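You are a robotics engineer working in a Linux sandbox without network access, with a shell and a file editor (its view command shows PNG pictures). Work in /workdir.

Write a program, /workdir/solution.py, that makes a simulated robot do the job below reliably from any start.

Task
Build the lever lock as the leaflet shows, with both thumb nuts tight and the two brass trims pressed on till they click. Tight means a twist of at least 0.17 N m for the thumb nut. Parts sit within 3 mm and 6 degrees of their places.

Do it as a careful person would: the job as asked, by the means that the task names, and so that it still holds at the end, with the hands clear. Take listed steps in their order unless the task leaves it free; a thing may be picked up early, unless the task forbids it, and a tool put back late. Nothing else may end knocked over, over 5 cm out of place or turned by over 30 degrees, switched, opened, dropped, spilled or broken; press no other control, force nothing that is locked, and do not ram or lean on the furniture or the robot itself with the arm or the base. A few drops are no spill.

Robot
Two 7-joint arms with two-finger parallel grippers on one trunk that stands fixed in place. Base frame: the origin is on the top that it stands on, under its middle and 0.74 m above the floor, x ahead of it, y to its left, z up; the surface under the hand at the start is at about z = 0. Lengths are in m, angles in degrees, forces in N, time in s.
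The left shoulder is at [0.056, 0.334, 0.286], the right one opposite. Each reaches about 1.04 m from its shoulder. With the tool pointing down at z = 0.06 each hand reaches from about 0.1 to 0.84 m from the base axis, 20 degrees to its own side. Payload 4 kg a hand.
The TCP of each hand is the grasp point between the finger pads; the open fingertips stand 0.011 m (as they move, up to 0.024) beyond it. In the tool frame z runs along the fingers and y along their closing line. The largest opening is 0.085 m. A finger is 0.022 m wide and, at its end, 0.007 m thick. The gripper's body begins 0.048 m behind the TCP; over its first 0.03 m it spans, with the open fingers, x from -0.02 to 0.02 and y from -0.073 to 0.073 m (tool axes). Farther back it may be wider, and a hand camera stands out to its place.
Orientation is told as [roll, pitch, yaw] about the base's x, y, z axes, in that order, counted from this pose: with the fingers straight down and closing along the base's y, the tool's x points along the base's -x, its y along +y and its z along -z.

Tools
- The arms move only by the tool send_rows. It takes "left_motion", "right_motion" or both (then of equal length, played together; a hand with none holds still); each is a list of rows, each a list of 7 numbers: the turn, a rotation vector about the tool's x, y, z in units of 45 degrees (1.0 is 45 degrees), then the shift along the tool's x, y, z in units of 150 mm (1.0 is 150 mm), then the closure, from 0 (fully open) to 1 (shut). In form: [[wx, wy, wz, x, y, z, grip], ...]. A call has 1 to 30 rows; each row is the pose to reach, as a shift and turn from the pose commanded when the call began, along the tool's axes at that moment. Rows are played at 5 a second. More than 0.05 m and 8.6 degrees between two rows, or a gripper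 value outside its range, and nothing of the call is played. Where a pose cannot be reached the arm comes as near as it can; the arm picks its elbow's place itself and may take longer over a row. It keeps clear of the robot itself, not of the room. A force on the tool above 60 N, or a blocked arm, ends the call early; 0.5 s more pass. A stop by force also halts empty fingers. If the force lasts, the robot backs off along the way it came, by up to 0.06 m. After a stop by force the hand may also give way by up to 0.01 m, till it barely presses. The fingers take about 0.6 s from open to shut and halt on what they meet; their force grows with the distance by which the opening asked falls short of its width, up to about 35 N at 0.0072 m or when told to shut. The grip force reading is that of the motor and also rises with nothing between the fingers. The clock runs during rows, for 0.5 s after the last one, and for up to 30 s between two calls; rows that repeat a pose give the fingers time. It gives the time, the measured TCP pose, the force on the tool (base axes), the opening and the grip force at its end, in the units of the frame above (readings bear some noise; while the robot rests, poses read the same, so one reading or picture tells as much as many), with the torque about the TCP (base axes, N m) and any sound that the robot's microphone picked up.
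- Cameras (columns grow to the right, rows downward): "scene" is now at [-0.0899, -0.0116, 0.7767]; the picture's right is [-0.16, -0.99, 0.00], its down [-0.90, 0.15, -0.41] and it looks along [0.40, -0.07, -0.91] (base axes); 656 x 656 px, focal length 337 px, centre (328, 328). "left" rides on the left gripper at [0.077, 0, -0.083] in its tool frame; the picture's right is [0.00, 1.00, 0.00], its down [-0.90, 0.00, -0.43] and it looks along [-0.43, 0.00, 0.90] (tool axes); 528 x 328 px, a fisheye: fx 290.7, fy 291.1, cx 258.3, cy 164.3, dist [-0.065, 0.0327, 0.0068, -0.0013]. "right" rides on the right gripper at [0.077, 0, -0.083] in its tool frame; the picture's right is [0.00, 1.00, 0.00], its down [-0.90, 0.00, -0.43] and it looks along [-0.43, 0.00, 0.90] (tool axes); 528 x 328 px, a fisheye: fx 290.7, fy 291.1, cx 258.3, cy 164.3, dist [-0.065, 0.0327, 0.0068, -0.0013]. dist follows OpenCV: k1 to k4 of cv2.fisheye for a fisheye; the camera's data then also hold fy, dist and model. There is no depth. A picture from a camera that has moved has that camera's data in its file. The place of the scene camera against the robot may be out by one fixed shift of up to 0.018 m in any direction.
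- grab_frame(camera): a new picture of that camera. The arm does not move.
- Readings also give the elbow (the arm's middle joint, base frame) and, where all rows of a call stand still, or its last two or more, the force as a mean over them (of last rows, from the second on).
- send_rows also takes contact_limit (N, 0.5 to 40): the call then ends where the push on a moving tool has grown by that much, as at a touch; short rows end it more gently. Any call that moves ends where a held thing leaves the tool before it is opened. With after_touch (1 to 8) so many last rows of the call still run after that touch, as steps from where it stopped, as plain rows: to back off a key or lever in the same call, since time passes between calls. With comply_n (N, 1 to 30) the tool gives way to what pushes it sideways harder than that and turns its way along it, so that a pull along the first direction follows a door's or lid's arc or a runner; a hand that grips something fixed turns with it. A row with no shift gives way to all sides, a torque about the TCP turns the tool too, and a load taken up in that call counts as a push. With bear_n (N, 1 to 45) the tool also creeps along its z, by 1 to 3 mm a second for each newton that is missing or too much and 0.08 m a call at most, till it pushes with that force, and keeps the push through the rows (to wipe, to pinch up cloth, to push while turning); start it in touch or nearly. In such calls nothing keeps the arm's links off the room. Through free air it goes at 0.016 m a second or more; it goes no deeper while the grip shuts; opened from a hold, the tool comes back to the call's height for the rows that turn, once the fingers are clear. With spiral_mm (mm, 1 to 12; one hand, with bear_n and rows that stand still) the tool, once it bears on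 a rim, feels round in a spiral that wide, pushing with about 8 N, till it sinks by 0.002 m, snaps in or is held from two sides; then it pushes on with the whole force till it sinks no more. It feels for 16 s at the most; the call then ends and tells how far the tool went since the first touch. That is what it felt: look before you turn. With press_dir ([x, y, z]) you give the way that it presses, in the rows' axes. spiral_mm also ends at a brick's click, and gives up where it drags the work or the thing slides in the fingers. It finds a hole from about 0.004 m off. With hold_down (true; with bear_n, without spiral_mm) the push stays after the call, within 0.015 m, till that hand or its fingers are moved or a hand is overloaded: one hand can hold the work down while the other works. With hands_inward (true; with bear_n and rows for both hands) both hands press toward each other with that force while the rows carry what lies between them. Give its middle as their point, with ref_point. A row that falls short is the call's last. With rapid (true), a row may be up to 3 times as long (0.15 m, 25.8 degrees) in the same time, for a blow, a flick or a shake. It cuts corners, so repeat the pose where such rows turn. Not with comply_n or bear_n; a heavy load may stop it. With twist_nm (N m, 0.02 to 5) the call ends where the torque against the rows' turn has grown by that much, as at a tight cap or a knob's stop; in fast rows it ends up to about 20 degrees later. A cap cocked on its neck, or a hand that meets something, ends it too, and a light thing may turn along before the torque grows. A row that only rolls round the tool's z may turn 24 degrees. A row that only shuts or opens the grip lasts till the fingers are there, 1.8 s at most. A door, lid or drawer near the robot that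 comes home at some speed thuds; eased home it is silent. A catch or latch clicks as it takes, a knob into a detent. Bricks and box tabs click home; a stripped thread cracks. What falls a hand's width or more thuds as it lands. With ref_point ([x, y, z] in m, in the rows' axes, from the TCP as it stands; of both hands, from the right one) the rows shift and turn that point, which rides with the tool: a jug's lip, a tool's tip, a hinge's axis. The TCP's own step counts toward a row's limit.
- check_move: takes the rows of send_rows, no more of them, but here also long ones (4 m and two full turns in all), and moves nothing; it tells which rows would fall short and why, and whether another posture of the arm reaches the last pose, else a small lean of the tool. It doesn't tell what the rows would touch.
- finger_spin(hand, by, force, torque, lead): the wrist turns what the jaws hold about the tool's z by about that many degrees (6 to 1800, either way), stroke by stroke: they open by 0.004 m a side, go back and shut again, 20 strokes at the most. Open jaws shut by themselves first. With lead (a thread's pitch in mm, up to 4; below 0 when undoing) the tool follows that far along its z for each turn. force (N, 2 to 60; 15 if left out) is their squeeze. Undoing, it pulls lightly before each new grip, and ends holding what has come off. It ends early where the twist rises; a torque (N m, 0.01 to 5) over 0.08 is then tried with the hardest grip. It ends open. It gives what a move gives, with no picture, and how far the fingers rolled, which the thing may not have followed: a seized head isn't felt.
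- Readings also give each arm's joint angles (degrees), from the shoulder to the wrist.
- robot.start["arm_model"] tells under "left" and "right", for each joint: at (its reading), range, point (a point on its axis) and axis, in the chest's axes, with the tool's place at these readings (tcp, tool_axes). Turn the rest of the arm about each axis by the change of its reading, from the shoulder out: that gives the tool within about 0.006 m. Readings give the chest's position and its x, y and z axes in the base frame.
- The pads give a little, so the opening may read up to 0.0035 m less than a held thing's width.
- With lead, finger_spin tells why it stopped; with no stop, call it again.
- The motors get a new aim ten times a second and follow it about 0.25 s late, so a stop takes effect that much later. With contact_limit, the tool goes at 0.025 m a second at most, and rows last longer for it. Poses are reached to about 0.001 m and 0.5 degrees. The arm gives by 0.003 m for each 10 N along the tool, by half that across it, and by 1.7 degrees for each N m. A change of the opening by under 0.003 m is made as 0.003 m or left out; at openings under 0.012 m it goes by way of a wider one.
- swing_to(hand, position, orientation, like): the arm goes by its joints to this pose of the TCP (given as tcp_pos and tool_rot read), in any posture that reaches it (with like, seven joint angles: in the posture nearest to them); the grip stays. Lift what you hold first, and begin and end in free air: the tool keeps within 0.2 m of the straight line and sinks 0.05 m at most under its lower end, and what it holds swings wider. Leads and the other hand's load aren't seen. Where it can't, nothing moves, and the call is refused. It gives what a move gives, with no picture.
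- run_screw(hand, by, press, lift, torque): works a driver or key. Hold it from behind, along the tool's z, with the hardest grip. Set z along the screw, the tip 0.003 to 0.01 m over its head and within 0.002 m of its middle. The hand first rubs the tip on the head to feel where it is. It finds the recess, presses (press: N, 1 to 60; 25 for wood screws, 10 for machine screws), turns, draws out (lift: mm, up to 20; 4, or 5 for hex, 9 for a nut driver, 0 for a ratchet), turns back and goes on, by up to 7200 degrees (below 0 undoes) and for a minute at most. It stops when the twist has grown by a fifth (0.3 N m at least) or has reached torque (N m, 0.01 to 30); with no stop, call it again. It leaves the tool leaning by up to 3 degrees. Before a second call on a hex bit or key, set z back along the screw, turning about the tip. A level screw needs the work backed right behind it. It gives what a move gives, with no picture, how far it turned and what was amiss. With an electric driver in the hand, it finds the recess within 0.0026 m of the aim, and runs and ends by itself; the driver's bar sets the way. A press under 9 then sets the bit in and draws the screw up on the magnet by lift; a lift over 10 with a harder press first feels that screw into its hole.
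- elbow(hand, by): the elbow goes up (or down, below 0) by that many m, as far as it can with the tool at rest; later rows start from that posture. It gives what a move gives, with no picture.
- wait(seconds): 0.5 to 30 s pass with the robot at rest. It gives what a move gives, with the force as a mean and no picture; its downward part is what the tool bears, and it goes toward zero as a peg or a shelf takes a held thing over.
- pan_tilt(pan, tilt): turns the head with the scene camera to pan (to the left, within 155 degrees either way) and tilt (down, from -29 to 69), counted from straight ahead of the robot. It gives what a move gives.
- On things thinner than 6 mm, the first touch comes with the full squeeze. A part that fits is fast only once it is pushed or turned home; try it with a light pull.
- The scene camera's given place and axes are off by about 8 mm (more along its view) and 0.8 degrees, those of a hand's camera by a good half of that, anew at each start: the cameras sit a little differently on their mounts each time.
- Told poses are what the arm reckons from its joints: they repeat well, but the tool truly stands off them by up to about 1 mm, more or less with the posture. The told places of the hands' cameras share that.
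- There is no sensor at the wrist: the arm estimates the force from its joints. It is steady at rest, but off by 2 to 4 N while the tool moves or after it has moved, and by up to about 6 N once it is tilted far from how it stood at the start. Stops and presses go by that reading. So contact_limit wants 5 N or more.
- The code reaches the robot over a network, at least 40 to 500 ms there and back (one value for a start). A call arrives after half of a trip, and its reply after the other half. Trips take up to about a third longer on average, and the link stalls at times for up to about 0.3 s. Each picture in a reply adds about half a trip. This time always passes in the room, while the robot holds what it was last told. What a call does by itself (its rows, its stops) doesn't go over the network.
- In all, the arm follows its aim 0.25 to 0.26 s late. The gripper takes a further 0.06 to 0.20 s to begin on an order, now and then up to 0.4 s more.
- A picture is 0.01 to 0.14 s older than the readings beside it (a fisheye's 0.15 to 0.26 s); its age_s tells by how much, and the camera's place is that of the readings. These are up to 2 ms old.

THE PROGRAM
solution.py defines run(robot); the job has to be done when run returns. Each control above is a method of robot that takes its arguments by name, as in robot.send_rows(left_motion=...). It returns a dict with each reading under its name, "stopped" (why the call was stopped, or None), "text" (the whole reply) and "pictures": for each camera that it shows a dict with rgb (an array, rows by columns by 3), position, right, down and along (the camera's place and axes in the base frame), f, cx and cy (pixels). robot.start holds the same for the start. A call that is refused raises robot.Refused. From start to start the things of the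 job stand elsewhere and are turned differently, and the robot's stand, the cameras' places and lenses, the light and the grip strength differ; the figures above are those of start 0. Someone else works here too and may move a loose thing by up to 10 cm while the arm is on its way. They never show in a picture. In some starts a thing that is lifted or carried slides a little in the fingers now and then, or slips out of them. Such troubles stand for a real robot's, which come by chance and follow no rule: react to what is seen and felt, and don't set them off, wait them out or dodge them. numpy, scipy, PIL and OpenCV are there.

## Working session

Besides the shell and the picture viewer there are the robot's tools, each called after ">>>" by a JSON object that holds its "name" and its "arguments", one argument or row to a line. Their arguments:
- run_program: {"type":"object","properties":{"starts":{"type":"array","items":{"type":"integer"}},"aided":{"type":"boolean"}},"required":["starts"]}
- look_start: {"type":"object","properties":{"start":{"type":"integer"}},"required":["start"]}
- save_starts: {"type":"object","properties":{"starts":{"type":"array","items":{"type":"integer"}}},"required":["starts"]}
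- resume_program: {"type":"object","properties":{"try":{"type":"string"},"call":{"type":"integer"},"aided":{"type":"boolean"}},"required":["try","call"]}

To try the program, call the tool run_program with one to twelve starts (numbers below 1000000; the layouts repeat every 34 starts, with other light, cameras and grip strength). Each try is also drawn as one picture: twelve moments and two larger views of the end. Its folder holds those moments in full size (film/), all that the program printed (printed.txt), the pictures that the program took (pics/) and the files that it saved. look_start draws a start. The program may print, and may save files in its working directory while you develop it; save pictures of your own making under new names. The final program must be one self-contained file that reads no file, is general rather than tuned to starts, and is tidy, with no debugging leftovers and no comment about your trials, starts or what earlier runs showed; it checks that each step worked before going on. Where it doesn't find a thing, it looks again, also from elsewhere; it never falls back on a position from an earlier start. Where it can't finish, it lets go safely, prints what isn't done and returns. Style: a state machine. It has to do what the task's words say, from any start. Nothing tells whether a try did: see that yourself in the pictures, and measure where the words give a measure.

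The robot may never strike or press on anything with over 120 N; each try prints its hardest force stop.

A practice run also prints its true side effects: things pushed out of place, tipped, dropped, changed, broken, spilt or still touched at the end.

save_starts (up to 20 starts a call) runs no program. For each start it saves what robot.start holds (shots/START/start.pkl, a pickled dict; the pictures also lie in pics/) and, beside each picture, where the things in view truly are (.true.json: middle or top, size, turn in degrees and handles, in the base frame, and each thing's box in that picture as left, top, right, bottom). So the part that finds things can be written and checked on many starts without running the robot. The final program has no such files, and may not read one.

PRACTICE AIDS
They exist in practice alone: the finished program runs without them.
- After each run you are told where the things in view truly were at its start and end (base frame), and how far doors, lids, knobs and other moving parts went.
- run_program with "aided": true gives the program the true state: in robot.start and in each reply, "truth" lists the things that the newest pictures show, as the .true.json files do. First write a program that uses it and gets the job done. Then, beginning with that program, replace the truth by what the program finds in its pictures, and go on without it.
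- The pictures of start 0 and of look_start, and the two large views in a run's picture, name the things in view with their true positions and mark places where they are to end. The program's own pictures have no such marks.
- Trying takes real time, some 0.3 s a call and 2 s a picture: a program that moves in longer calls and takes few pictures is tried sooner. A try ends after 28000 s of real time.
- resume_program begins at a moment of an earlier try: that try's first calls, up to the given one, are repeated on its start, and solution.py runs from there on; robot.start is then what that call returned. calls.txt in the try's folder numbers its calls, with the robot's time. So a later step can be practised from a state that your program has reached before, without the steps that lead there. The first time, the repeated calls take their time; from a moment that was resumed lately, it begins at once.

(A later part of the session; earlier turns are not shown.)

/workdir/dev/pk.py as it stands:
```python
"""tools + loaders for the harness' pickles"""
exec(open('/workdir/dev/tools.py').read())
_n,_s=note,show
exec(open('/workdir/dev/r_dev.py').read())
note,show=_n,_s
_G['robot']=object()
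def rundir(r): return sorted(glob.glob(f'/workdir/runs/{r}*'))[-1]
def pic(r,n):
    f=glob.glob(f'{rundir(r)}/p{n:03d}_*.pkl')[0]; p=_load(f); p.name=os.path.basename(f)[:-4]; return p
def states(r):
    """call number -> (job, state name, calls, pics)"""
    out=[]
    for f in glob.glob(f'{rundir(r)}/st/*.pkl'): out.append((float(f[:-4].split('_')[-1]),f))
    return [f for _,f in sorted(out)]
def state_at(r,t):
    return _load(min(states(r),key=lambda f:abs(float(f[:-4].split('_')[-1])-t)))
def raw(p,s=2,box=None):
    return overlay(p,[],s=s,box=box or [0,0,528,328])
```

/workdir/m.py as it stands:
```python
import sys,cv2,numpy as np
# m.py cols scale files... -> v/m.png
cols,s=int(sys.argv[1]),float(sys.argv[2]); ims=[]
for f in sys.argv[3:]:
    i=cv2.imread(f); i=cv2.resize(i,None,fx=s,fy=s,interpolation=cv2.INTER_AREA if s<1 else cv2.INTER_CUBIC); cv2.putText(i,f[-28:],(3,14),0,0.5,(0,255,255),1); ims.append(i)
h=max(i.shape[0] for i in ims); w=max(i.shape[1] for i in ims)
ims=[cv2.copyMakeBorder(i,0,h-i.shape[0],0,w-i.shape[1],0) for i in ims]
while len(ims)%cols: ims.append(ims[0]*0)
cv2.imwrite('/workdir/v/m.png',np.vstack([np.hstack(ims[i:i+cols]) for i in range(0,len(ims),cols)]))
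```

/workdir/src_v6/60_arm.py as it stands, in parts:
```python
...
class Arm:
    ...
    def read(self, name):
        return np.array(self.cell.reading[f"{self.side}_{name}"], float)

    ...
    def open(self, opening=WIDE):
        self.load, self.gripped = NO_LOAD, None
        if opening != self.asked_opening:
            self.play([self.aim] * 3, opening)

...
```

View /workdir/v/m.png

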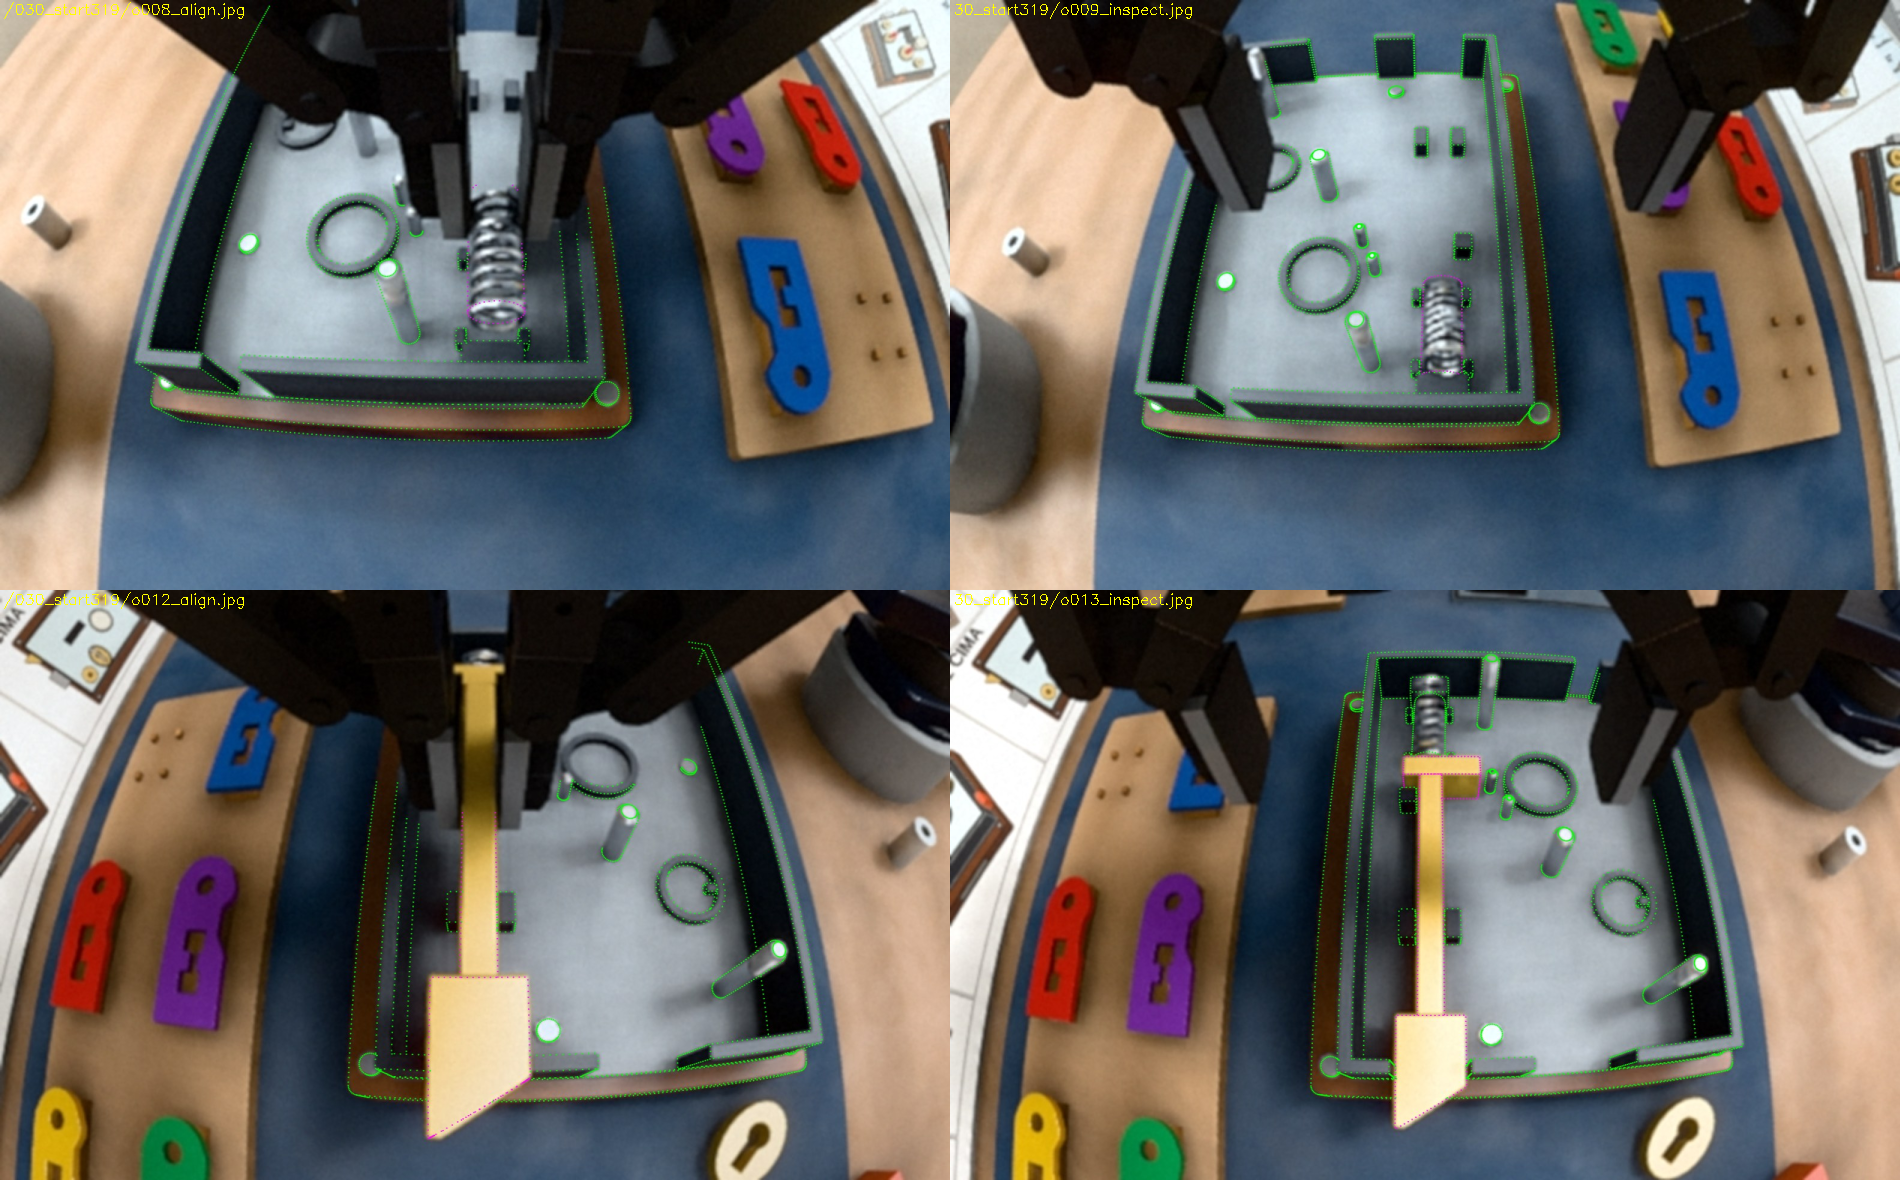

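```bash
cd /workdir; for d in runs/02[6-9]_* runs/030_*; do [ -f $d/log.txt ] || continue; echo -n "$(basename $d): "; awk '/>> [a-z_]* 1$/{exit} / insert \[/{printf "%s %s %s %s %s %s %s | ", $4,$5,$6,"F",$7,$8,$9} / sits /{printf "sits %s %s %s %s", $4,$5,$6,$7}' $d/log.txt; echo; done; ls runs/030_start319 | tail -5; cat runs/030_start319/printed.txt | head
```

```text
026_start136: [0.67 0.51 -0.70] F [0.60 1.10 2.10] | 
026_start137: 
026_start138: [0.17 0.55 1.71] F [-2.90 -1.00 3.90] | 
026_start139: [0.09 -0.57 -1.89] F [-0.20 -1.10 -0.10] | 
026_start141: [-0.59 0.07 0.06] F [2.20 -1.80 4.60] | 
026_start143: [0.16 0.27 0.18] F [0.40 -2.40 2.90] | 
026_start144: [0.44 0.01 0.40] F [0.10 0.40 0.60] | [0.01 0.39 0.29] F [-0.90 0.20 3.10] | 
026_start145: [0.52 -0.23 0.30] F [-2.90 0.80 3.50] | [0.15 -0.17 -0.89] F [0.70 1.20 2.20] | 
026_start146: [-0.26 0.45 0.09] F [-1.40 -0.90 4.20] | 
026_start148: [-0.15 -0.18 -0.76] F [-1.10 0.90 5.00] | 
026_start150: [-0.15 0.23 -0.83] F [0.50 -1.10 4.10] | 
026_start152: [-0.14 0.17 0.10] F [-0.80 -1.50 6.20] | [-0.11 -0.16 -0.25] F [0.50 0.00 3.50] | 
027_start174: [-0.14 0.62 9.53] F [-1.40 -0.30 1.40] | [-0.15 0.27 9.60] F [0.20 -0.40 0.10] | [0.11 0.45 8.52] F [0.30 -0.10 1.00] | [-0.38 0.18 10.93] F [0.60 -0.30 0.00] | [-0.42 0.52 9.29] F [-0.80 -1.30 -0.10] | [-0.17 0.10 9.09] F [0.70 0.10 -0.20] | [-0.31 0.55 0.54] F [0.40 -1.70 4.20] | sits 1.28 [-0.13 0.25 -0.02]
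027_start181: [-0.54 0.77 2.50] F [-0.30 -1.00 2.00] | [0.09 0.13 0.30] F [-1.30 -0.90 7.00] | [-0.30 -0.01 0.63] F [-0.10 -0.80 1.30] | sits 1.15 [-0.19 0.27 -0.01]
027_start187: [-0.19 -0.15 0.40] F [4.10 0.10 7.50] | [-0.32 0.30 0.06] F [0.30 1.20 0.10] | sits 1.09 [-0.34 -0.02 -0.05]
027_start188: [-0.38 -0.05 5.66] F [-0.40 1.20 0.60] | sits 0.19 [-0.20 0.44 0.11]sits 0.17 [-0.08 0.19 0.03][0.03 -0.02 -1.85] F [0.60 0.30 1.50] | sits 1.15 [-0.04 0.18 0.04]
027_start189: [0.12 -0.10 0.12] F [0.80 0.50 0.00] | sits 1.15 [-0.87 0.07 -0.14]
027_start190: [0.21 -0.10 -0.10] F [0.10 0.00 4.20] | [-0.38 0.25 -0.95] F [0.40 0.90 2.50] | sits 1.18 [0.09 -0.05 -0.10]
027_start191: [0.43 -0.09 0.03] F [-0.40 -1.00 -0.50] | sits 0.97 [-0.51 0.03 -0.06]
027_start192: [-0.22 0.29 -1.56] F [0.90 0.00 -1.50] | sits 1.25 [-0.10 0.34 -0.31]
027_start193: [-0.08 -0.10 0.10] F [-1.10 1.60 2.90] | [-0.14 0.05 -0.57] F [0.20 -1.30 3.50] | sits 1.24 [0.04 0.11 -0.15]
027_start194: [0.36 0.09 -1.27] F [-0.30 -2.60 3.50] | sits 1.23 [0.39 0.02 -0.08]
027_start195: [0.16 -0.15 0.33] F [-0.90 -2.40 7.10] | sits 1.19 [0.03 0.18 -0.17]
027_start196: [-0.32 0.19 0.26] F [2.30 -0.10 2.70] | [-0.09 0.24 -0.09] F [0.30 0.60 0.80] | sits 1.12 [-0.81 -0.02 -0.24]
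028_start215: [0.30 0.53 -1.69] F [1.10 -3.10 1.10] | sits 1.17 [-0.57 0.33 -0.13]
028_start219: [-0.42 0.14 -1.25] F [-0.40 -0.10 3.60] | sits 1.14 [0.39 0.08 -0.12]
028_start229: [-0.17 -0.01 8.37] F [0.20 0.60 1.10] | [-0.11 -0.07 7.95] F [-0.40 0.80 1.30] | [-0.00 -0.23 0.00] F [-0.90 0.70 3.90] | sits 1.21 [0.23 0.21 -0.25]
028_start230: [-0.18 0.32 0.20] F [-1.00 0.60 1.10] | [0.34 -0.45 2.57] F [0.50 -0.50 0.50] | [0.03 0.14 1.13] F [-1.10 -0.10 1.80] | [0.54 -0.30 -1.29] F [0.20 -2.00 1.80] | sits 1.16 [-0.78 -0.02 -0.13]
028_start231: [-0.10 0.43 -0.27] F [-0.30 -0.20 4.90] | sits 1.19 [-0.63 0.29 -0.22]
028_start233: [-0.08 0.06 -0.53] F [1.80 -0.20 3.70] | sits 0.93 [-0.38 -0.00 -0.13]
028_start234: [0.19 -0.18 -0.80] F [1.10 -0.10 4.40] | sits 1.18 [-0.66 0.02 -0.17]
028_start235: [0.05 0.07 0.10] F [0.70 -1.50 1.50] | [-0.06 0.30 -2.16] F [2.00 -0.10 1.70] | sits 1.31 [0.70 0.43 -0.24]
028_start236: [0.28 -0.20 -1.02] F [0.50 1.50 1.00] | sits 1.13 [-0.19 0.01 -0.06]
028_start237: [-0.15 -0.25 -1.23] F [0.00 -1.70 2.70] | sits 1.37 [0.55 0.18 -0.15]
029_start273: [-0.76 -0.09 8.43] F [-0.60 2.40 2.20] | [-0.63 -0.27 -1.67] F [1.00 3.90 2.80] | sits 1.25 [0.72 0.04 -0.18]
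029_start278: [-0.44 0.24 -0.03] F [1.00 0.20 1.30] | sits 1.28 [-0.47 0.25 -0.24]
029_start279: [0.28 0.21 -0.01] F [-1.20 1.30 0.80] | sits 1.27 [-0.14 0.12 -0.22]
029_start284: [-0.23 -0.43 7.97] F [0.30 -0.20 3.00] | [-0.70 -0.22 -0.57] F [-1.30 2.60 3.00] | sits 1.23 [0.39 0.36 -0.27]
029_start285: [-0.04 -0.07 -0.13] F [0.30 2.80 8.70] | sits 1.18 [0.07 0.06 -0.18]
029_start289: [-0.49 -0.45 -1.79] F [0.10 0.30 -0.80] | sits 0.77 [0.27 0.18 -0.10]
029_start293: [-0.52 0.15 0.00] F [-0.60 -1.10 -0.60] | sits 1.13 [-0.49 0.42 -0.02]
029_start295: [-0.06 -0.04 0.30] F [0.40 0.50 3.20] | sits 1.28 [-0.12 -0.13 -0.03]
029_start296: [-0.19 -0.11 -1.14] F [-1.30 -1.10 3.40] | sits 1.30 [0.21 0.22 -0.10]
029_start300: [0.15 -0.04 -0.61] F [-1.50 -0.70 3.80] | sits 1.38 [-0.01 0.16 -0.06]
030_start306: [0.10 -0.27 0.56] F [-0.80 0.60 5.30] | sits 1.25 [0.51 0.13 -0.17]
030_start307: [0.08 -0.53 -0.62] F [-0.60 1.60 3.10] | sits 1.36 [0.43 0.02 -0.02]
030_start308: [-0.63 -0.01 1.17] F [-1.30 0.50 4.10] | sits 1.24 [-0.22 0.08 -0.19]
030_start309: [-0.69 -0.16 -2.29] F [2.20 -0.70 1.10] | sits 1.19 [0.17 0.15 -0.23]
030_start310: [-0.09 0.10 8.18] F [-0.90 -0.30 2.90] | [-0.22 -0.06 -1.41] F [-0.10 -1.60 2.50] | sits 1.25 [0.33 0.24 -0.07]
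030_start311: [-0.11 -0.09 -0.07] F [1.60 -0.70 4.60] | sits 1.14 [-0.25 0.10 -0.19]
030_start314: [0.19 0.50 0.20] F [-1.00 0.60 1.60] | [-0.54 0.31 -0.33] F [-0.20 0.00 4.30] | sits 1.11 [0.26 0.03 -0.04]
030_start315: sits 1.28 [-0.01 0.44 -0.03]sits 1.20 [-0.30 0.29 -0.09]
030_start316: [-0.19 0.31 -0.39] F [-1.70 1.70 3.80] | sits 0.92 [-0.10 0.36 -0.04]
030_start319: [0.04 0.47 8.10] F [1.00 1.00 0.00] | [-0.14 0.39 0.29] F [-0.20 1.20 4.80] | sits 1.38 [0.15 0.20 -0.09]
pics
printed.txt
solution.py
st
text.txt
snib: it slipped out of the left hand
red lever: it slipped out of the right hand
red lever: too many tries to find a way to take it
Not done: red lever, blue lever, yellow lever, green lever, purple lever, sleeve, sleeve, key barrel, clear plate, thumb nut, thumb nut, oval trim, round trim, key, knob
```

```bash
cd /workdir; ls runs/030_start311 | grep -n "examine\|approach" | sed -n 1,60p | tr '\n' ' '; grep -n "#38[0-3] " -A14 runs/030_start311/text.txt | grep -e "#" -e left_tcp -e left_tool -e left_ft -e left_width -e stopped | cut -c1-200
```

```text
8:o018_examine.jpg 9:o019_approach.jpg 16:o030_examine.jpg 17:o031_approach.jpg 24:o042_examine.jpg 25:o043_approach.jpg 26:o045_examine.jpg 27:o046_approach.jpg 28:o048_examine.jpg 29:o049_approach.jpg 30:o051_examine.jpg 31:o052_approach.jpg 32:o054_examine.jpg 33:o055_approach.jpg 34:o057_examine.jpg 35:o058_approach.jpg 36:o060_examine.jpg 37:o061_approach.jpg 44:o072_examine.jpg 49:o081_examine.jpg 51:o086_examine.jpg 52:o087_approach.jpg 53:o089_examine.jpg 54:o090_approach.jpg 56:o094_examine.jpg 57:o095_approach.jpg 58:o097_examine.jpg 59:o098_approach.jpg 65:o116_examine.jpg 66:o117_approach.jpg 81:o147_examine.jpg 82:o148_approach.jpg 93:o165_examine.jpg 94:o166_approach.jpg 107:p011_approach.pkl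 109:p013_approach.pkl 112:p016_approach.pkl 113:p017_examine.pkl 114:p018_examine.pkl 115:p019_approach.pkl 118:p022_approach.pkl 121:p025_approach.pkl 124:p028_approach.pkl 125:p029_examine.pkl 126:p030_examine.pkl 127:p031_approach.pkl 130:p034_approach.pkl 133:p037_approach.pkl 136:p040_approach.pkl 137:p041_examine.pkl 138:p042_examine.pkl 139:p043_approach.pkl 140:p044_examine.pkl 141:p045_examine.pkl 142:p046_approach.pkl 143:p047_examine.pkl 144:p048_examine.pkl 145:p049_approach.pkl 146:p050_examine.pkl 147:p051_examine.pkl 7309:#380 send_rows {}
7311-left_tcp_pos: [0.2394, 0.4666, 0.0361]
7312-left_tool_rot: [0.2, -4.9, -134.8]
7313-left_ft_force: [-0.1, 0.8, -1.0]
7315-left_width: 0.036
7331:#381 send_rows {'contact_limit': 6}
7333-left_tcp_pos: [0.2394, 0.4667, 0.0252]
7334-left_tool_rot: [0.2, -4.9, -134.8]
7335-left_ft_force: [-0.5, -0.5, -2.4]
7337-left_width: 0.036
7353:#382 send_rows {}
7355-left_tcp_pos: [0.2396, 0.4672, 0.0287]
7356-left_tool_rot: [-0.1, -4.7, -134.8]
7357-left_ft_force: [0.0, 0.2, 1.5]
7360-left_width: 0.0
7379:#383 send_rows {}
7381-left_tcp_pos: [0.2396, 0.4672, 0.0286]
7382-left_tool_rot: [-0.1, -4.7, -134.8]
7383-left_ft_force: [0.3, 0.9, -0.6]
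7386-left_width: 0.036
```

```bash
cd /workdir; cat > /tmp/v311.py <<'E'
exec(open('/workdir/dev/pk.py').read())
import glob
fs=[f'runs/030_start311/{n}' for n in 'o042_examine.jpg o043_approach.jpg o045_examine.jpg o048_examine.jpg o049_approach.jpg o051_examine.jpg o052_approach.jpg o054_examine.jpg o055_approach.jpg o057_examine.jpg o058_approach.jpg o060_examine.jpg'.split()]
print(' '.join(fs))
E
python m.py 3 0.4 $(python /tmp/v311.py)
```

```text
(no output)
```

View /workdir/v/m.png

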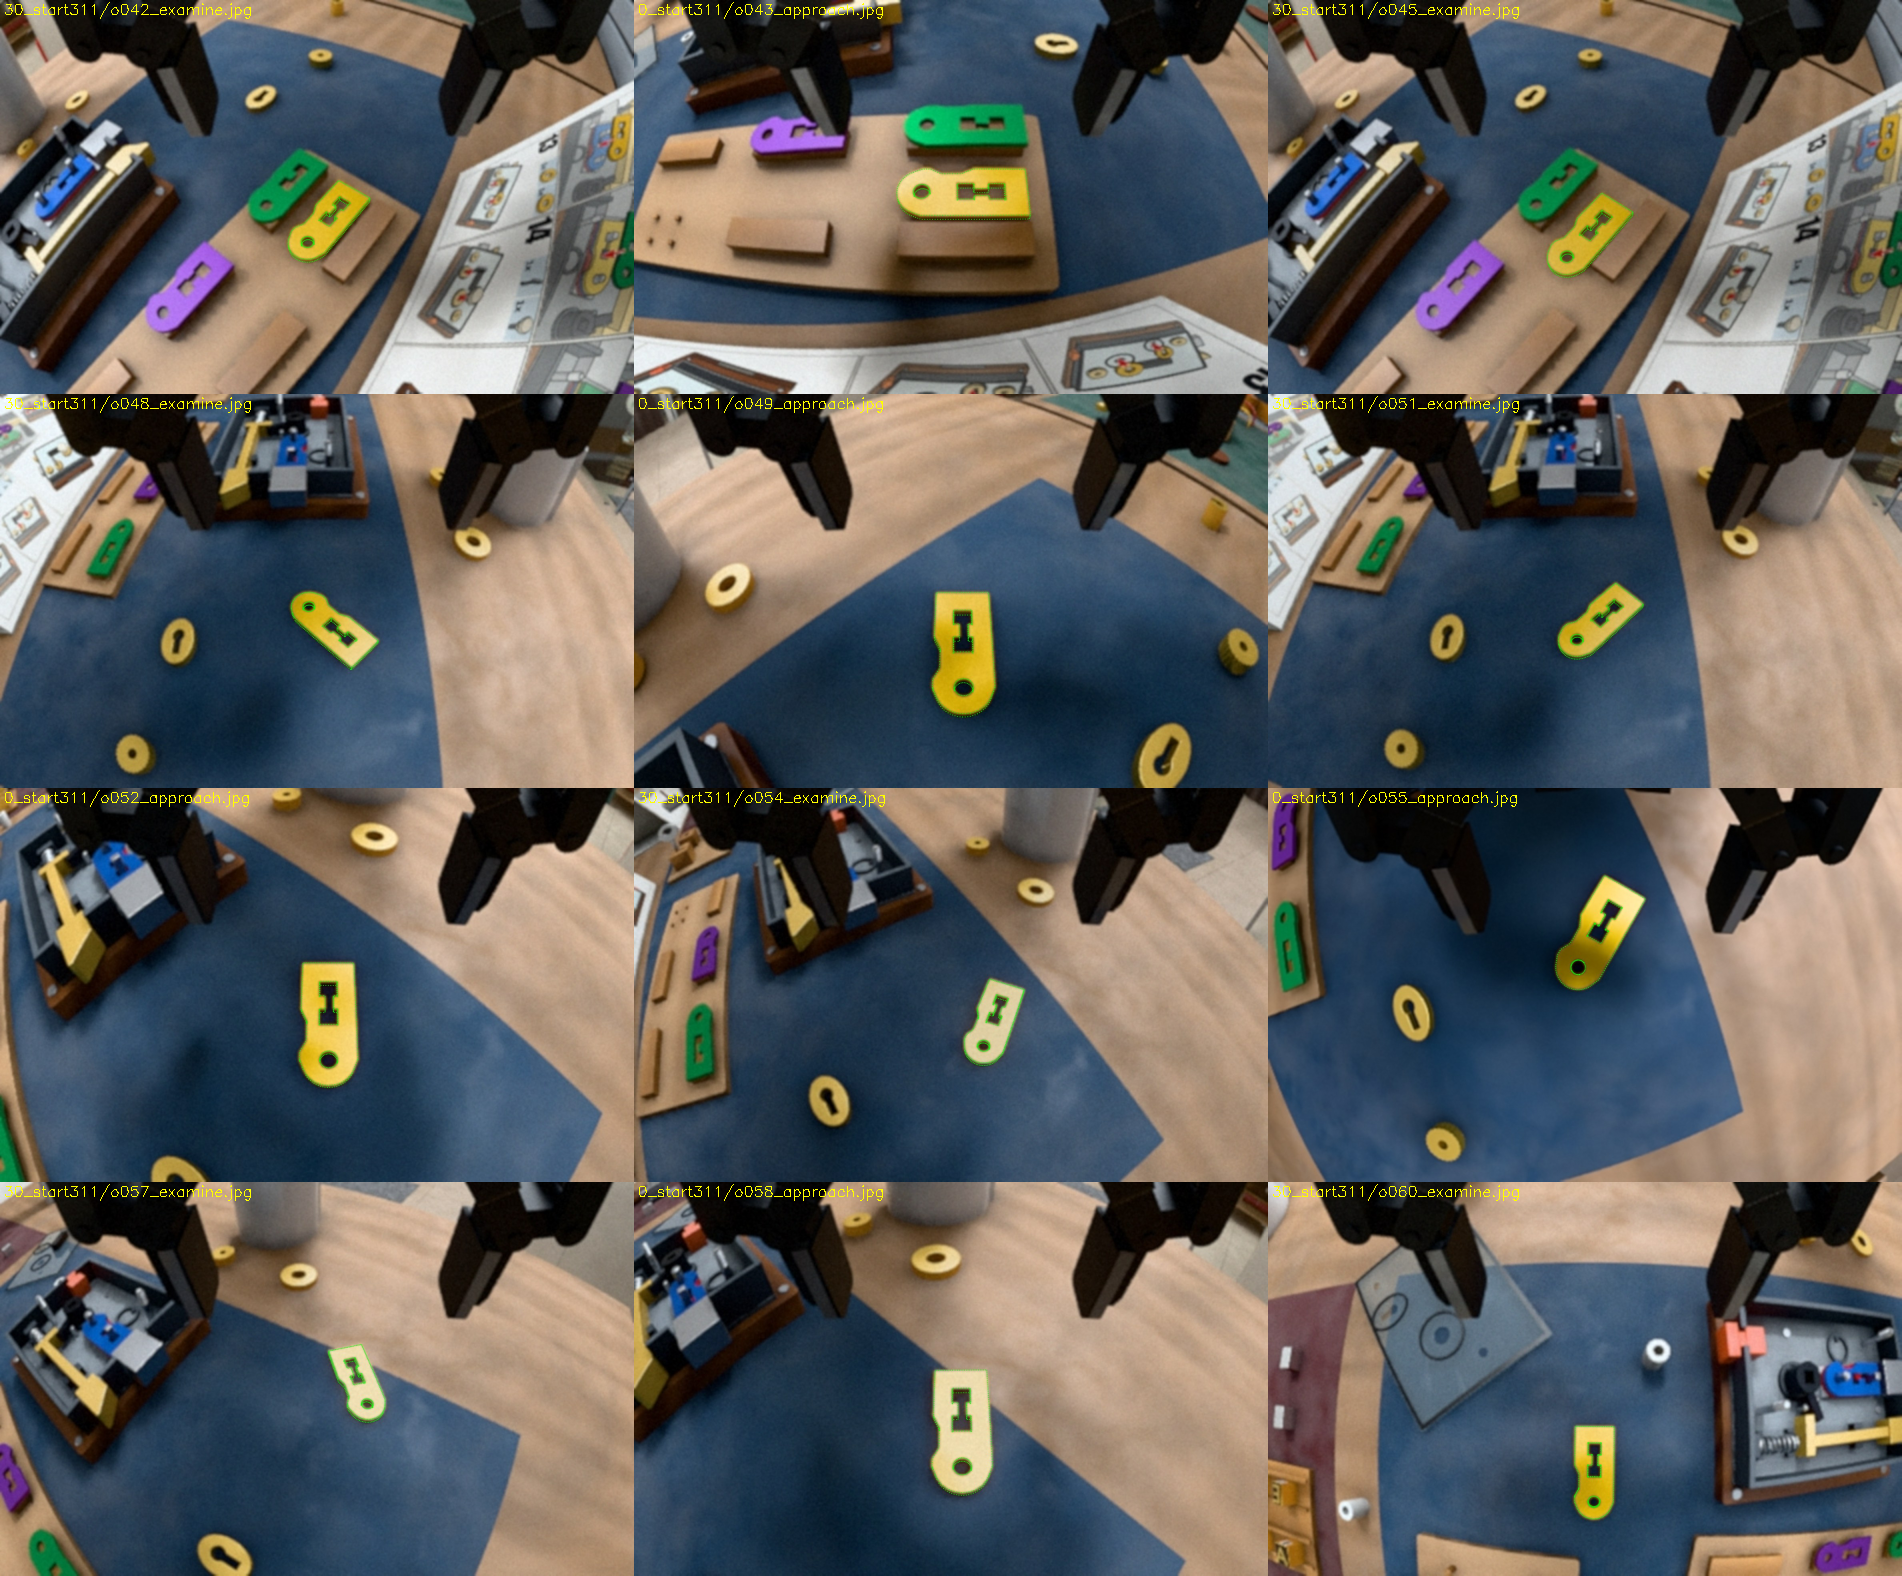

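```bash
cd /workdir; grep -l ">> pass_over" runs/*/log.txt; for f in $(grep -l ">> pass_over" runs/*/log.txt); do echo $f; grep -B6 ">> pass_over" $f | cut -c1-160; done; grep -h "did not click" runs/*/printed.txt | sort | uniq -c; python -c "import pyflakes" ; python -c "import pycodestyle"; grep -n "note(\|show(" src/*.py | grep -v "^\S* *\(note\|show\)(" 
```

```text
      1 round trim: it did not click
src/80_job.py:135:        for picture in pictures: show(picture, [(kind.shape, found.pose)])
src/80_job.py:197:        if part.strayed: show(picture, [(part.kind.shape, now.pose)])Traceback (most recent call last):
  File "<string>", line 1, in <module>
    import pyflakes
ModuleNotFoundError: No module named 'pyflakes'
Traceback (most recent call last):
  File "<string>", line 1, in <module>
    import pycodestyle
ModuleNotFoundError: No module named 'pycodestyle'
```

```bash
cd /workdir; cat src/50_limb.py; cat dev/ed.py build.sh
```

```text
# ----------------------------------------------------------------------------------------------
# The arms' kinematics, and routes that keep clear of the workplace and the robot
# ----------------------------------------------------------------------------------------------

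class Trouble(Exception):
    """A step did not go as planned."""


class NoWay(Trouble):
    """No safe motion was found; nothing has been touched."""


class Slipped(Trouble):
    """The part is no longer between the fingers."""


class Stuck(Exception):
    """The job cannot be finished."""


def tool_at(point, yaw, lean=0.0):
    """A tool pose that points down; a positive lean tips the wrist toward the hand's camera."""
    return planar(*point, yaw) @ turn(y=-lean) @ DOWN


def between(start, end, share):
    pose = start @ turn(*rotation_vector(inverse(start) @ end) * share)
    pose[:3, 3] = start[:3, 3] + (end[:3, 3] - start[:3, 3]) * share
    return pose


def zyz(rotation, flipped=False):
    """Three angles about z, y and z again; `flipped` picks the set whose middle angle is negative."""
    r, sign = rotation, -1 if flipped else 1
    return np.degrees([np.arctan2(sign * r[1, 2], sign * r[0, 2]), sign * np.arccos(np.clip(r[2, 2], -1, 1)),
                       np.arctan2(sign * r[2, 1], -sign * r[2, 0])])


class Limb:
    """One arm's joints, from the model that the robot tells."""

    def __init__(self, model, chest):
        self.points, self.axes = (np.array(model["point"]) + chest) * 1000, unit(np.array(model["axis"]))
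        self.at, self.limit = np.array(model["at"]), np.array(model["range"])[:, 1]
        self.tool = shift(*(np.array(model["tcp"]) + chest) * 1000)
        self.tool[:3, :3] = Rotation.from_matrix(np.array(model["tool_axes"]).T).as_matrix()
        sign = -np.sign(self.axes[0, 2])
        self.signs = np.array([-sign, 1, sign, 1, sign, 1, sign])
        self.shoulder = np.r_[self.points[0, :2], self.points[1, 2]]
        self.upper = abs((self.points[3] - self.points[1]) @ self.axes[2])
        self.fore = abs((self.points[5] - self.points[3]) @ self.axes[4])
        self.hand = abs((self.tool[:3, 3] - self.points[5]) @ self.axes[6])

    def frames(self, joints):
        """Each joint's point and axis, and the tool's pose."""
        motion, points, axes = np.eye(4), [], []
        for point, axis, angle in zip(self.points, self.axes, joints - self.at):
            points.append(apply(motion, point))
            axes.append(motion[:3, :3] @ axis)
            step = turn(*axis * angle)
            step[:3, 3] = point - step[:3, :3] @ point
            motion = motion @ step
        return np.array(points), np.array(axes), motion @ self.tool

    def bearing(self, point):
        return float(np.degrees(np.arctan2(*(point[:2] - self.shoulder[:2])[::-1])))

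    def bend(self, tool):
        """The elbow's angle for this tool pose; 0 or 180 where it is out of reach."""
        span = length(tool[:3, 3] - self.hand * tool[:3, 2] - self.shoulder)
        cosine = (span ** 2 - self.upper ** 2 - self.fore ** 2) / (2 * self.upper * self.fore)
        return float(np.degrees(np.arccos(np.clip(cosine, -1, 1))))

    def sketch(self, tool, swivel=0.0):
        """Rough joint angles for the pose, with the elbow swung aside by `swivel` from straight up."""
        bend = self.bend(tool)
        way = unit(tool[:3, 3] - self.hand * tool[:3, 2] - self.shoulder)
        up = turn(*way * swivel)[:3, :3] @ unit(UP - way * way[2])
        rise = np.arctan2(self.fore * np.sin(np.radians(bend)), self.upper + self.fore * np.cos(np.radians(bend)))
        z, y = np.cos(rise) * way + np.sin(rise) * up, np.cross(up, way)
        upper = np.c_[np.cross(y, z), y, z]
        shoulder = min(zyz(upper), zyz(upper, flipped=True), key=lambda angles: abs(angles[2]))
        wrist = zyz((upper @ turn(y=bend)[:3, :3]).T @ (tool @ turn(z=180))[:3, :3])
        return np.r_[shoulder, bend, wrist] * self.signs

    def solve(self, joints, tool):
        """The joint angles next to the given ones that reach the pose."""
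        for _ in range(3):
            points, axes, now = self.frames(joints)
            slopes = np.r_[np.radians(np.cross(axes, now[:3, 3] - points)).T, 5 * axes.T]
            error = np.r_[tool[:3, 3] - now[:3, 3], 5 * rotation_vector(tool @ inverse(now))]
            joints = joints + slopes.T @ np.linalg.solve(slopes @ slopes.T + 0.01 * np.eye(6), error)
        return joints

    def within(self, joints):
        return bool(np.all(np.abs(joints) <= self.limit - 1) and joints[3] >= 10 and joints[5] >= 10)

    def easy(self, joints):
        """Whether the posture keeps away from the joints' ends and from a straight elbow or wrist."""
        within = np.all(np.abs(joints) <= self.limit - (10, 5, 10, 2.5, 10, 5, 12))
        return bool(within and joints[3] >= 22 and joints[5] >= 14)


# Balls (x, y, z, radius) round the hand, in the tool's axes; the last five stand for the wide open fingers.
HAND_BALLS = np.array([(0, 0, -260, 48), (0, 0, -210, 45), (0, 0, -160, 43), (0, 0, -115, 42),
                       (58, 22, -155, 30), (58, -22, -155, 30), (80, 0, -100, 22), (-42, 0, -102, 26),
                       (0, 50, -75, 26), (0, -50, -75, 26), (0, 48, -15, 30), (0, -48, -15, 30), (0, 0, 0, 26)])
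TRAVEL_HEIGHT, CARRY_HEIGHT = 110, 30
LEAFLET_FOOT, LEAFLET_SLOPE, LEAFLET_TOP, WALL = 242, np.radians(30), 262, 440


def hand_balls(tool, load=NO_LOAD):
    balls = np.r_[HAND_BALLS, load]
    return np.c_[apply(tool, balls[:, :3]), balls[:, 3]]


def arm_balls(limb, joints, load=NO_LOAD):
    """Balls round the upper arm (the first seven), the forearm (the next five), the hand and its load."""
    points, _, tool = limb.frames(joints)
    return np.r_[np.c_[np.linspace(points[1], points[3], 7), np.full(7, 58)],
                 np.c_[np.linspace(points[3], points[5], 6)[1:], np.full(5, 54)], hand_balls(tool, load)]


def ball_gap(first, second):
    return float((cdist(first[:, :3], second[:, :3]) - first[:, 3:] - second[:, 3]).min())


def raised(tool, load=NO_LOAD, height=TRAVEL_HEIGHT + 4):
    """The pose straight above this one from which hand and load pass over all that lies on the bench."""
    balls = hand_balls(tool, load)
    return shift(z=max(0.0, height - (balls[:, 2] - balls[:, 3]).min())) @ tool


def corner(*gaps):
    """The distance from a corner, given the distances from its faces."""
    return length(np.maximum(np.stack(gaps, -1), 0)) + np.minimum(np.max(gaps, 0), 0)


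class Room:
    """What stands round the case (wall, leaflets, the neighbours' kits) and the robot's fixed parts."""

    def __init__(self, case, limbs):
        self.back = inverse(case)
        self.posts = [((0, 0), 24, 900), ((0, 0), 49, 45), ((0, 0), 36, 100), *((limb.shoulder[:2], 50, 335) for limb in limbs)]

    def workplace(self, points):
        """Each point's distance from the workplace's fixed things."""
        x, y, z = np.moveaxis(apply(self.back, points), -1, 0)
        before = (LEAFLET_FOOT - y) * np.cos(LEAFLET_SLOPE) + z * np.sin(LEAFLET_SLOPE)
        beside = np.min([np.abs(x - 2) - 218, 425 - x, x + 620], 0)
        leaflets = corner(np.maximum(before, z - LEAFLET_TOP), beside)
        return np.min([WALL - y, leaflets, corner(410 - x, z - 50), corner(x + 560, z - 130)], 0)

    def robot(self, points):
        """Each point's distance from the arms' feet and from the trunk with its plate and leaning mast."""
        x, y, z = np.moveaxis(points, -1, 0)
        plate = corner(np.abs(x + 19) - 92, np.abs(y) - 27, np.abs(z - 100) - 7)
        mast = corner(np.hypot(x + 0.28 * (z - 106), y) - 22, 100 - z)
        return np.min([plate, mast, *(corner(length(points[..., :2] - place) - radius, z - top)
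                                      for place, radius, top in self.posts)], 0)

    def clearance(self, points):
        """The least distance of these points from the room and the robot's fixed parts as they rise."""
        points = points + np.array([0, 50, 100])[:, None, None] * UP
        return min(self.workplace(points).min(), self.robot(points).min() - 3)

    def aloft(self, tool, load):
        """The pose, this one or straight above it, from which the hand can swing off clear of the workplace."""
        for pose in (shift(z=z) @ tool for z in range(0, 201, 20)):
            balls = hand_balls(pose, load)
            if (self.workplace(balls[:, :3]) - balls[:, 3]).min() > 12:
                return pose
        return tool

    def in_sight(self, eye, points, balls):
        """Which points are hidden from the eye neither by the room nor by the robot."""
        rays = np.linspace(points, eye, 30)[1:-5]
        gaps = [self.robot(rays), self.workplace(rays), *(length(rays - ball[:3]) - ball[3] for ball in balls)]
        return np.min(gaps, (0, 1)) > 0

    def gap(self, balls):
        """An arm's least distance from the room, the robot's fixed parts and itself."""
        centres, radii = balls[:, :3], balls[:, 3]
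        return min((self.workplace(centres) - radii).min(), (self.robot(centres[3:]) - radii[3:]).min(),
                   ball_gap(balls[:5], balls[12:]))

    def stance(self, limb, tools, roomy=False):
        """Postures along the tool poses, taken one after the other; None if there are no easy, clear ones.

        If `roomy`, there must be space to spare, even for wide open fingers."""
        gap, balls = (20, slice(None)) if roomy else (4, slice(-5))
        for swivel in 0, 12, -12, 25, -25, 40, -40:
            if not all(limb.easy(limb.sketch(tool, swivel)) for tool in (tools[-1], tools[0])):
                continue
            path = [limb.solve(limb.sketch(tools[0], swivel), tools[0])]
            for start, end in zip(tools, tools[1:]):
                path += [limb.solve(path[-1], between(start, end, 0.5))]
                path += [limb.solve(path[-1], end)]
            if all(limb.easy(joints) and self.gap(arm_balls(limb, joints)[balls]) >= gap for joints in path):
                return path
        return None

    def route(self, limb, start, goal, load=NO_LOAD, other=None, effort=2500):
        """Postures to swing through from start to goal, and the balls swept; None if there is no way."""
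        def gap(joints):
            balls = arm_balls(limb, joints, load)
            return min(self.gap(balls), np.inf if other is None else ball_gap(balls, other) - 20,
                       (balls[:, 2] - balls[:, 3]).min() - TRAVEL_HEIGHT + 20)

        def leg(a, b):
            return np.linspace(a, b, int(np.abs(b - a).max() / 5) + 3)

        def clear(a, b, least=10):
            return all(gap(joints) >= min(least, *(ends + length(joints - [start, goal]) / 4)) for joints in leg(a, b)[::-1])

        ends = np.array([gap(start), gap(goal)]) - 2
        plain = (way for way in self._detours(limb, start, goal, (200, 340, 480)) if all(clear(*ab, 15) for ab in zip(way, way[1:])))
        way = next(plain, None) or self._explore(limb, start, goal, clear, effort)
        if way is None:
            return None
        return ([joints for ab in zip(way, way[1:]) for joints in self._hops(limb, *ab)],
                np.concatenate([arm_balls(limb, joints, load) for ab in zip(way, way[1:]) for joints in leg(*ab)]))

    @staticmethod
    def _explore(limb, start, goal, clear, effort):
        """A way of clear legs, found by growing a tree of postures from each end; None if the trees do not meet."""
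        random, trees = np.random.default_rng(), ([[start]], [[goal]])
        for count in range(effort):
            point = limb.shoulder + apply(turn(z=random.uniform(0, 360)), random.uniform((80, 0, -130), (480, 0, 280)))
            aim = limb.sketch(tool_at(point, *random.uniform((0, -30), (360, 30))), random.uniform(-50, 50))
            branch = min(trees[count % 2], key=lambda branch: length(branch[-1] - aim))
            step = branch[-1] + (aim - branch[-1]) * min(1, random.uniform(15, 90) / length(aim - branch[-1]))
            if limb.within(step) and clear(branch[-1], step):
                trees[count % 2].append([*branch, step])
                rest = min(trees[1 - count % 2], key=lambda branch: length(branch[-1] - step))
                if clear(rest[-1], step):
                    left, way = [*branch, step, *rest[::-1]][::-1 if count % 2 else 1], [start]
                    while len(left) > 1:
                        left = left[next((k for k in range(len(left) - 1, 1, -1) if clear(left[0], left[k])), 1):]
                        way.append(left[0])
                    return way
        return None

    def skim(self, limb, start, goal, load, points, relief):
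        """Postures a short way apart that take these points of hand and load just over the relief, from above the
        start to above the goal, and the balls swept; None if there is no such way."""
        def gap(joints):
            return min(self.gap(arm_balls(limb, joints, load)[:-len(load) - 5]),
                       8 + self.clearance(apply(limb.frames(joints)[2], points[::9])))

        ends = [gap(joints) - 2 for joints in (start, goal)]
        steepest = max(180 - tilt_of(limb.frames(joints)[2]) for joints in (start, goal)) + 12
        for way in self._detours(limb, start, goal, (90,)):
            legs = [np.linspace(a, b, 4 * int(self._stride(limb, a, b) / 45 + 1) + 1)[1:] for a, b in zip(way, way[1:])]
            path = np.concatenate([[start], *legs])
            tools = np.array([limb.frames(joints)[2] for joints in path])
            if max(180 - tilt_of(tool) for tool in tools) > steepest:
                continue
            swept = points @ tools[:, :3, :3].transpose(0, 2, 1) + tools[:, None, :3, 3]
            heights = tools[:, 2, 3] + np.maximum(CARRY_HEIGHT - swept[..., 2].min(1), 10 - relief.headroom(swept, 12))
            stops = [limb.solve(path[k], shift(z=heights[max(k - 4, 0):k + 5].max() - tools[k, 2, 3]) @ tools[k])
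                     for k in range(0, len(path), 4)]
            if all(limb.within(joints) and gap(joints) >= min(15, *np.add(ends, length(joints - [stops[0], stops[-1]]) / 3))
                   for joints in stops):
                return stops, np.concatenate([arm_balls(limb, joints, load) for joints in stops])
        return None

    @staticmethod
    def _stride(limb, start, goal):
        """About how many mm the hand and its load travel in a swing."""
        tools = [limb.frames(joints)[2] for joints in np.linspace(start, goal, 5)]
        return sum(apart(a, b) @ (1, 1.3) for a, b in zip(tools, tools[1:]))

    @staticmethod
    def tucked(limb, joints, radius, height):
        """The posture with the hand upright at this radius and height, facing the way that these joints do."""
        bearing = np.radians(limb.bearing(limb.frames(joints)[0][5]))
        point = [*limb.shoulder[:2] + radius * np.array([np.cos(bearing), np.sin(bearing)]), height]
        return np.r_[limb.sketch(tool_at(point, 0))[:6], joints[6]]

    def _detours(self, limb, start, goal, heights):
        """Sequences of postures from start to goal, the shortest first."""
        ways = [[start, goal]]
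        radii = [length(limb.frames(joints)[0][5, :2] - limb.shoulder[:2]) for joints in (start, goal)]
        for radius, height in itertools.product((None, 420, 300, 220, 170, 130), heights):
            a, b = (self.tucked(limb, joints, radius or min(own, 620), height) for joints, own in zip((start, goal), radii))
            ways += [start, (a + b) / 2, goal], [start, a, goal], [start, b, goal], [start, a, b, goal]
        return sorted((way for way in ways if all(map(limb.within, way[1:-1]))),
                      key=lambda way: np.abs(np.diff(way, axis=0)).max(1).sum())

    def _hops(self, limb, start, goal):
        """Splits a swing until the tool keeps near the straight line in each part."""
        middle = (start + goal) / 2
        a, b, c = (limb.frames(joints)[2][:3, 3] for joints in (start, middle, goal))
        if length(b - (a + c) / 2) < 120 and b[2] > min(a[2], c[2]) - 25:
            return [goal]
        return self._hops(limb, start, middle) + self._hops(limb, middle, goal)

def sub(f,a,b):
    f='/workdir/src/'+[g for g in __import__('os').listdir('/workdir/src') if g.startswith(str(f))][0]
    s=open(f).read(); assert s.count(a)==1,(f,a,s.count(a)); open(f,'w').write(s.replace(a,b))
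def cut(f,a,b,new):
    "replaces from the start of a up to (not including) b"
    f='/workdir/src/'+[g for g in __import__('os').listdir('/workdir/src') if g.startswith(str(f))][0]
    s=open(f).read(); assert s.count(a)==1,(f,a,s.count(a)); i=s.index(a); j=s.index(b,i+1) if b else len(s); open(f,'w').write(s[:i]+new+s[j:])
#!/bin/bash
# build.sh [extra dev file] : concatenates src into solution.py
cat /workdir/src/[1-8]*.py "$@" > /workdir/solution.py
python -c "import ast,sys; ast.parse(open('/workdir/solution.py').read())" && wc -l /workdir/solution.py
```

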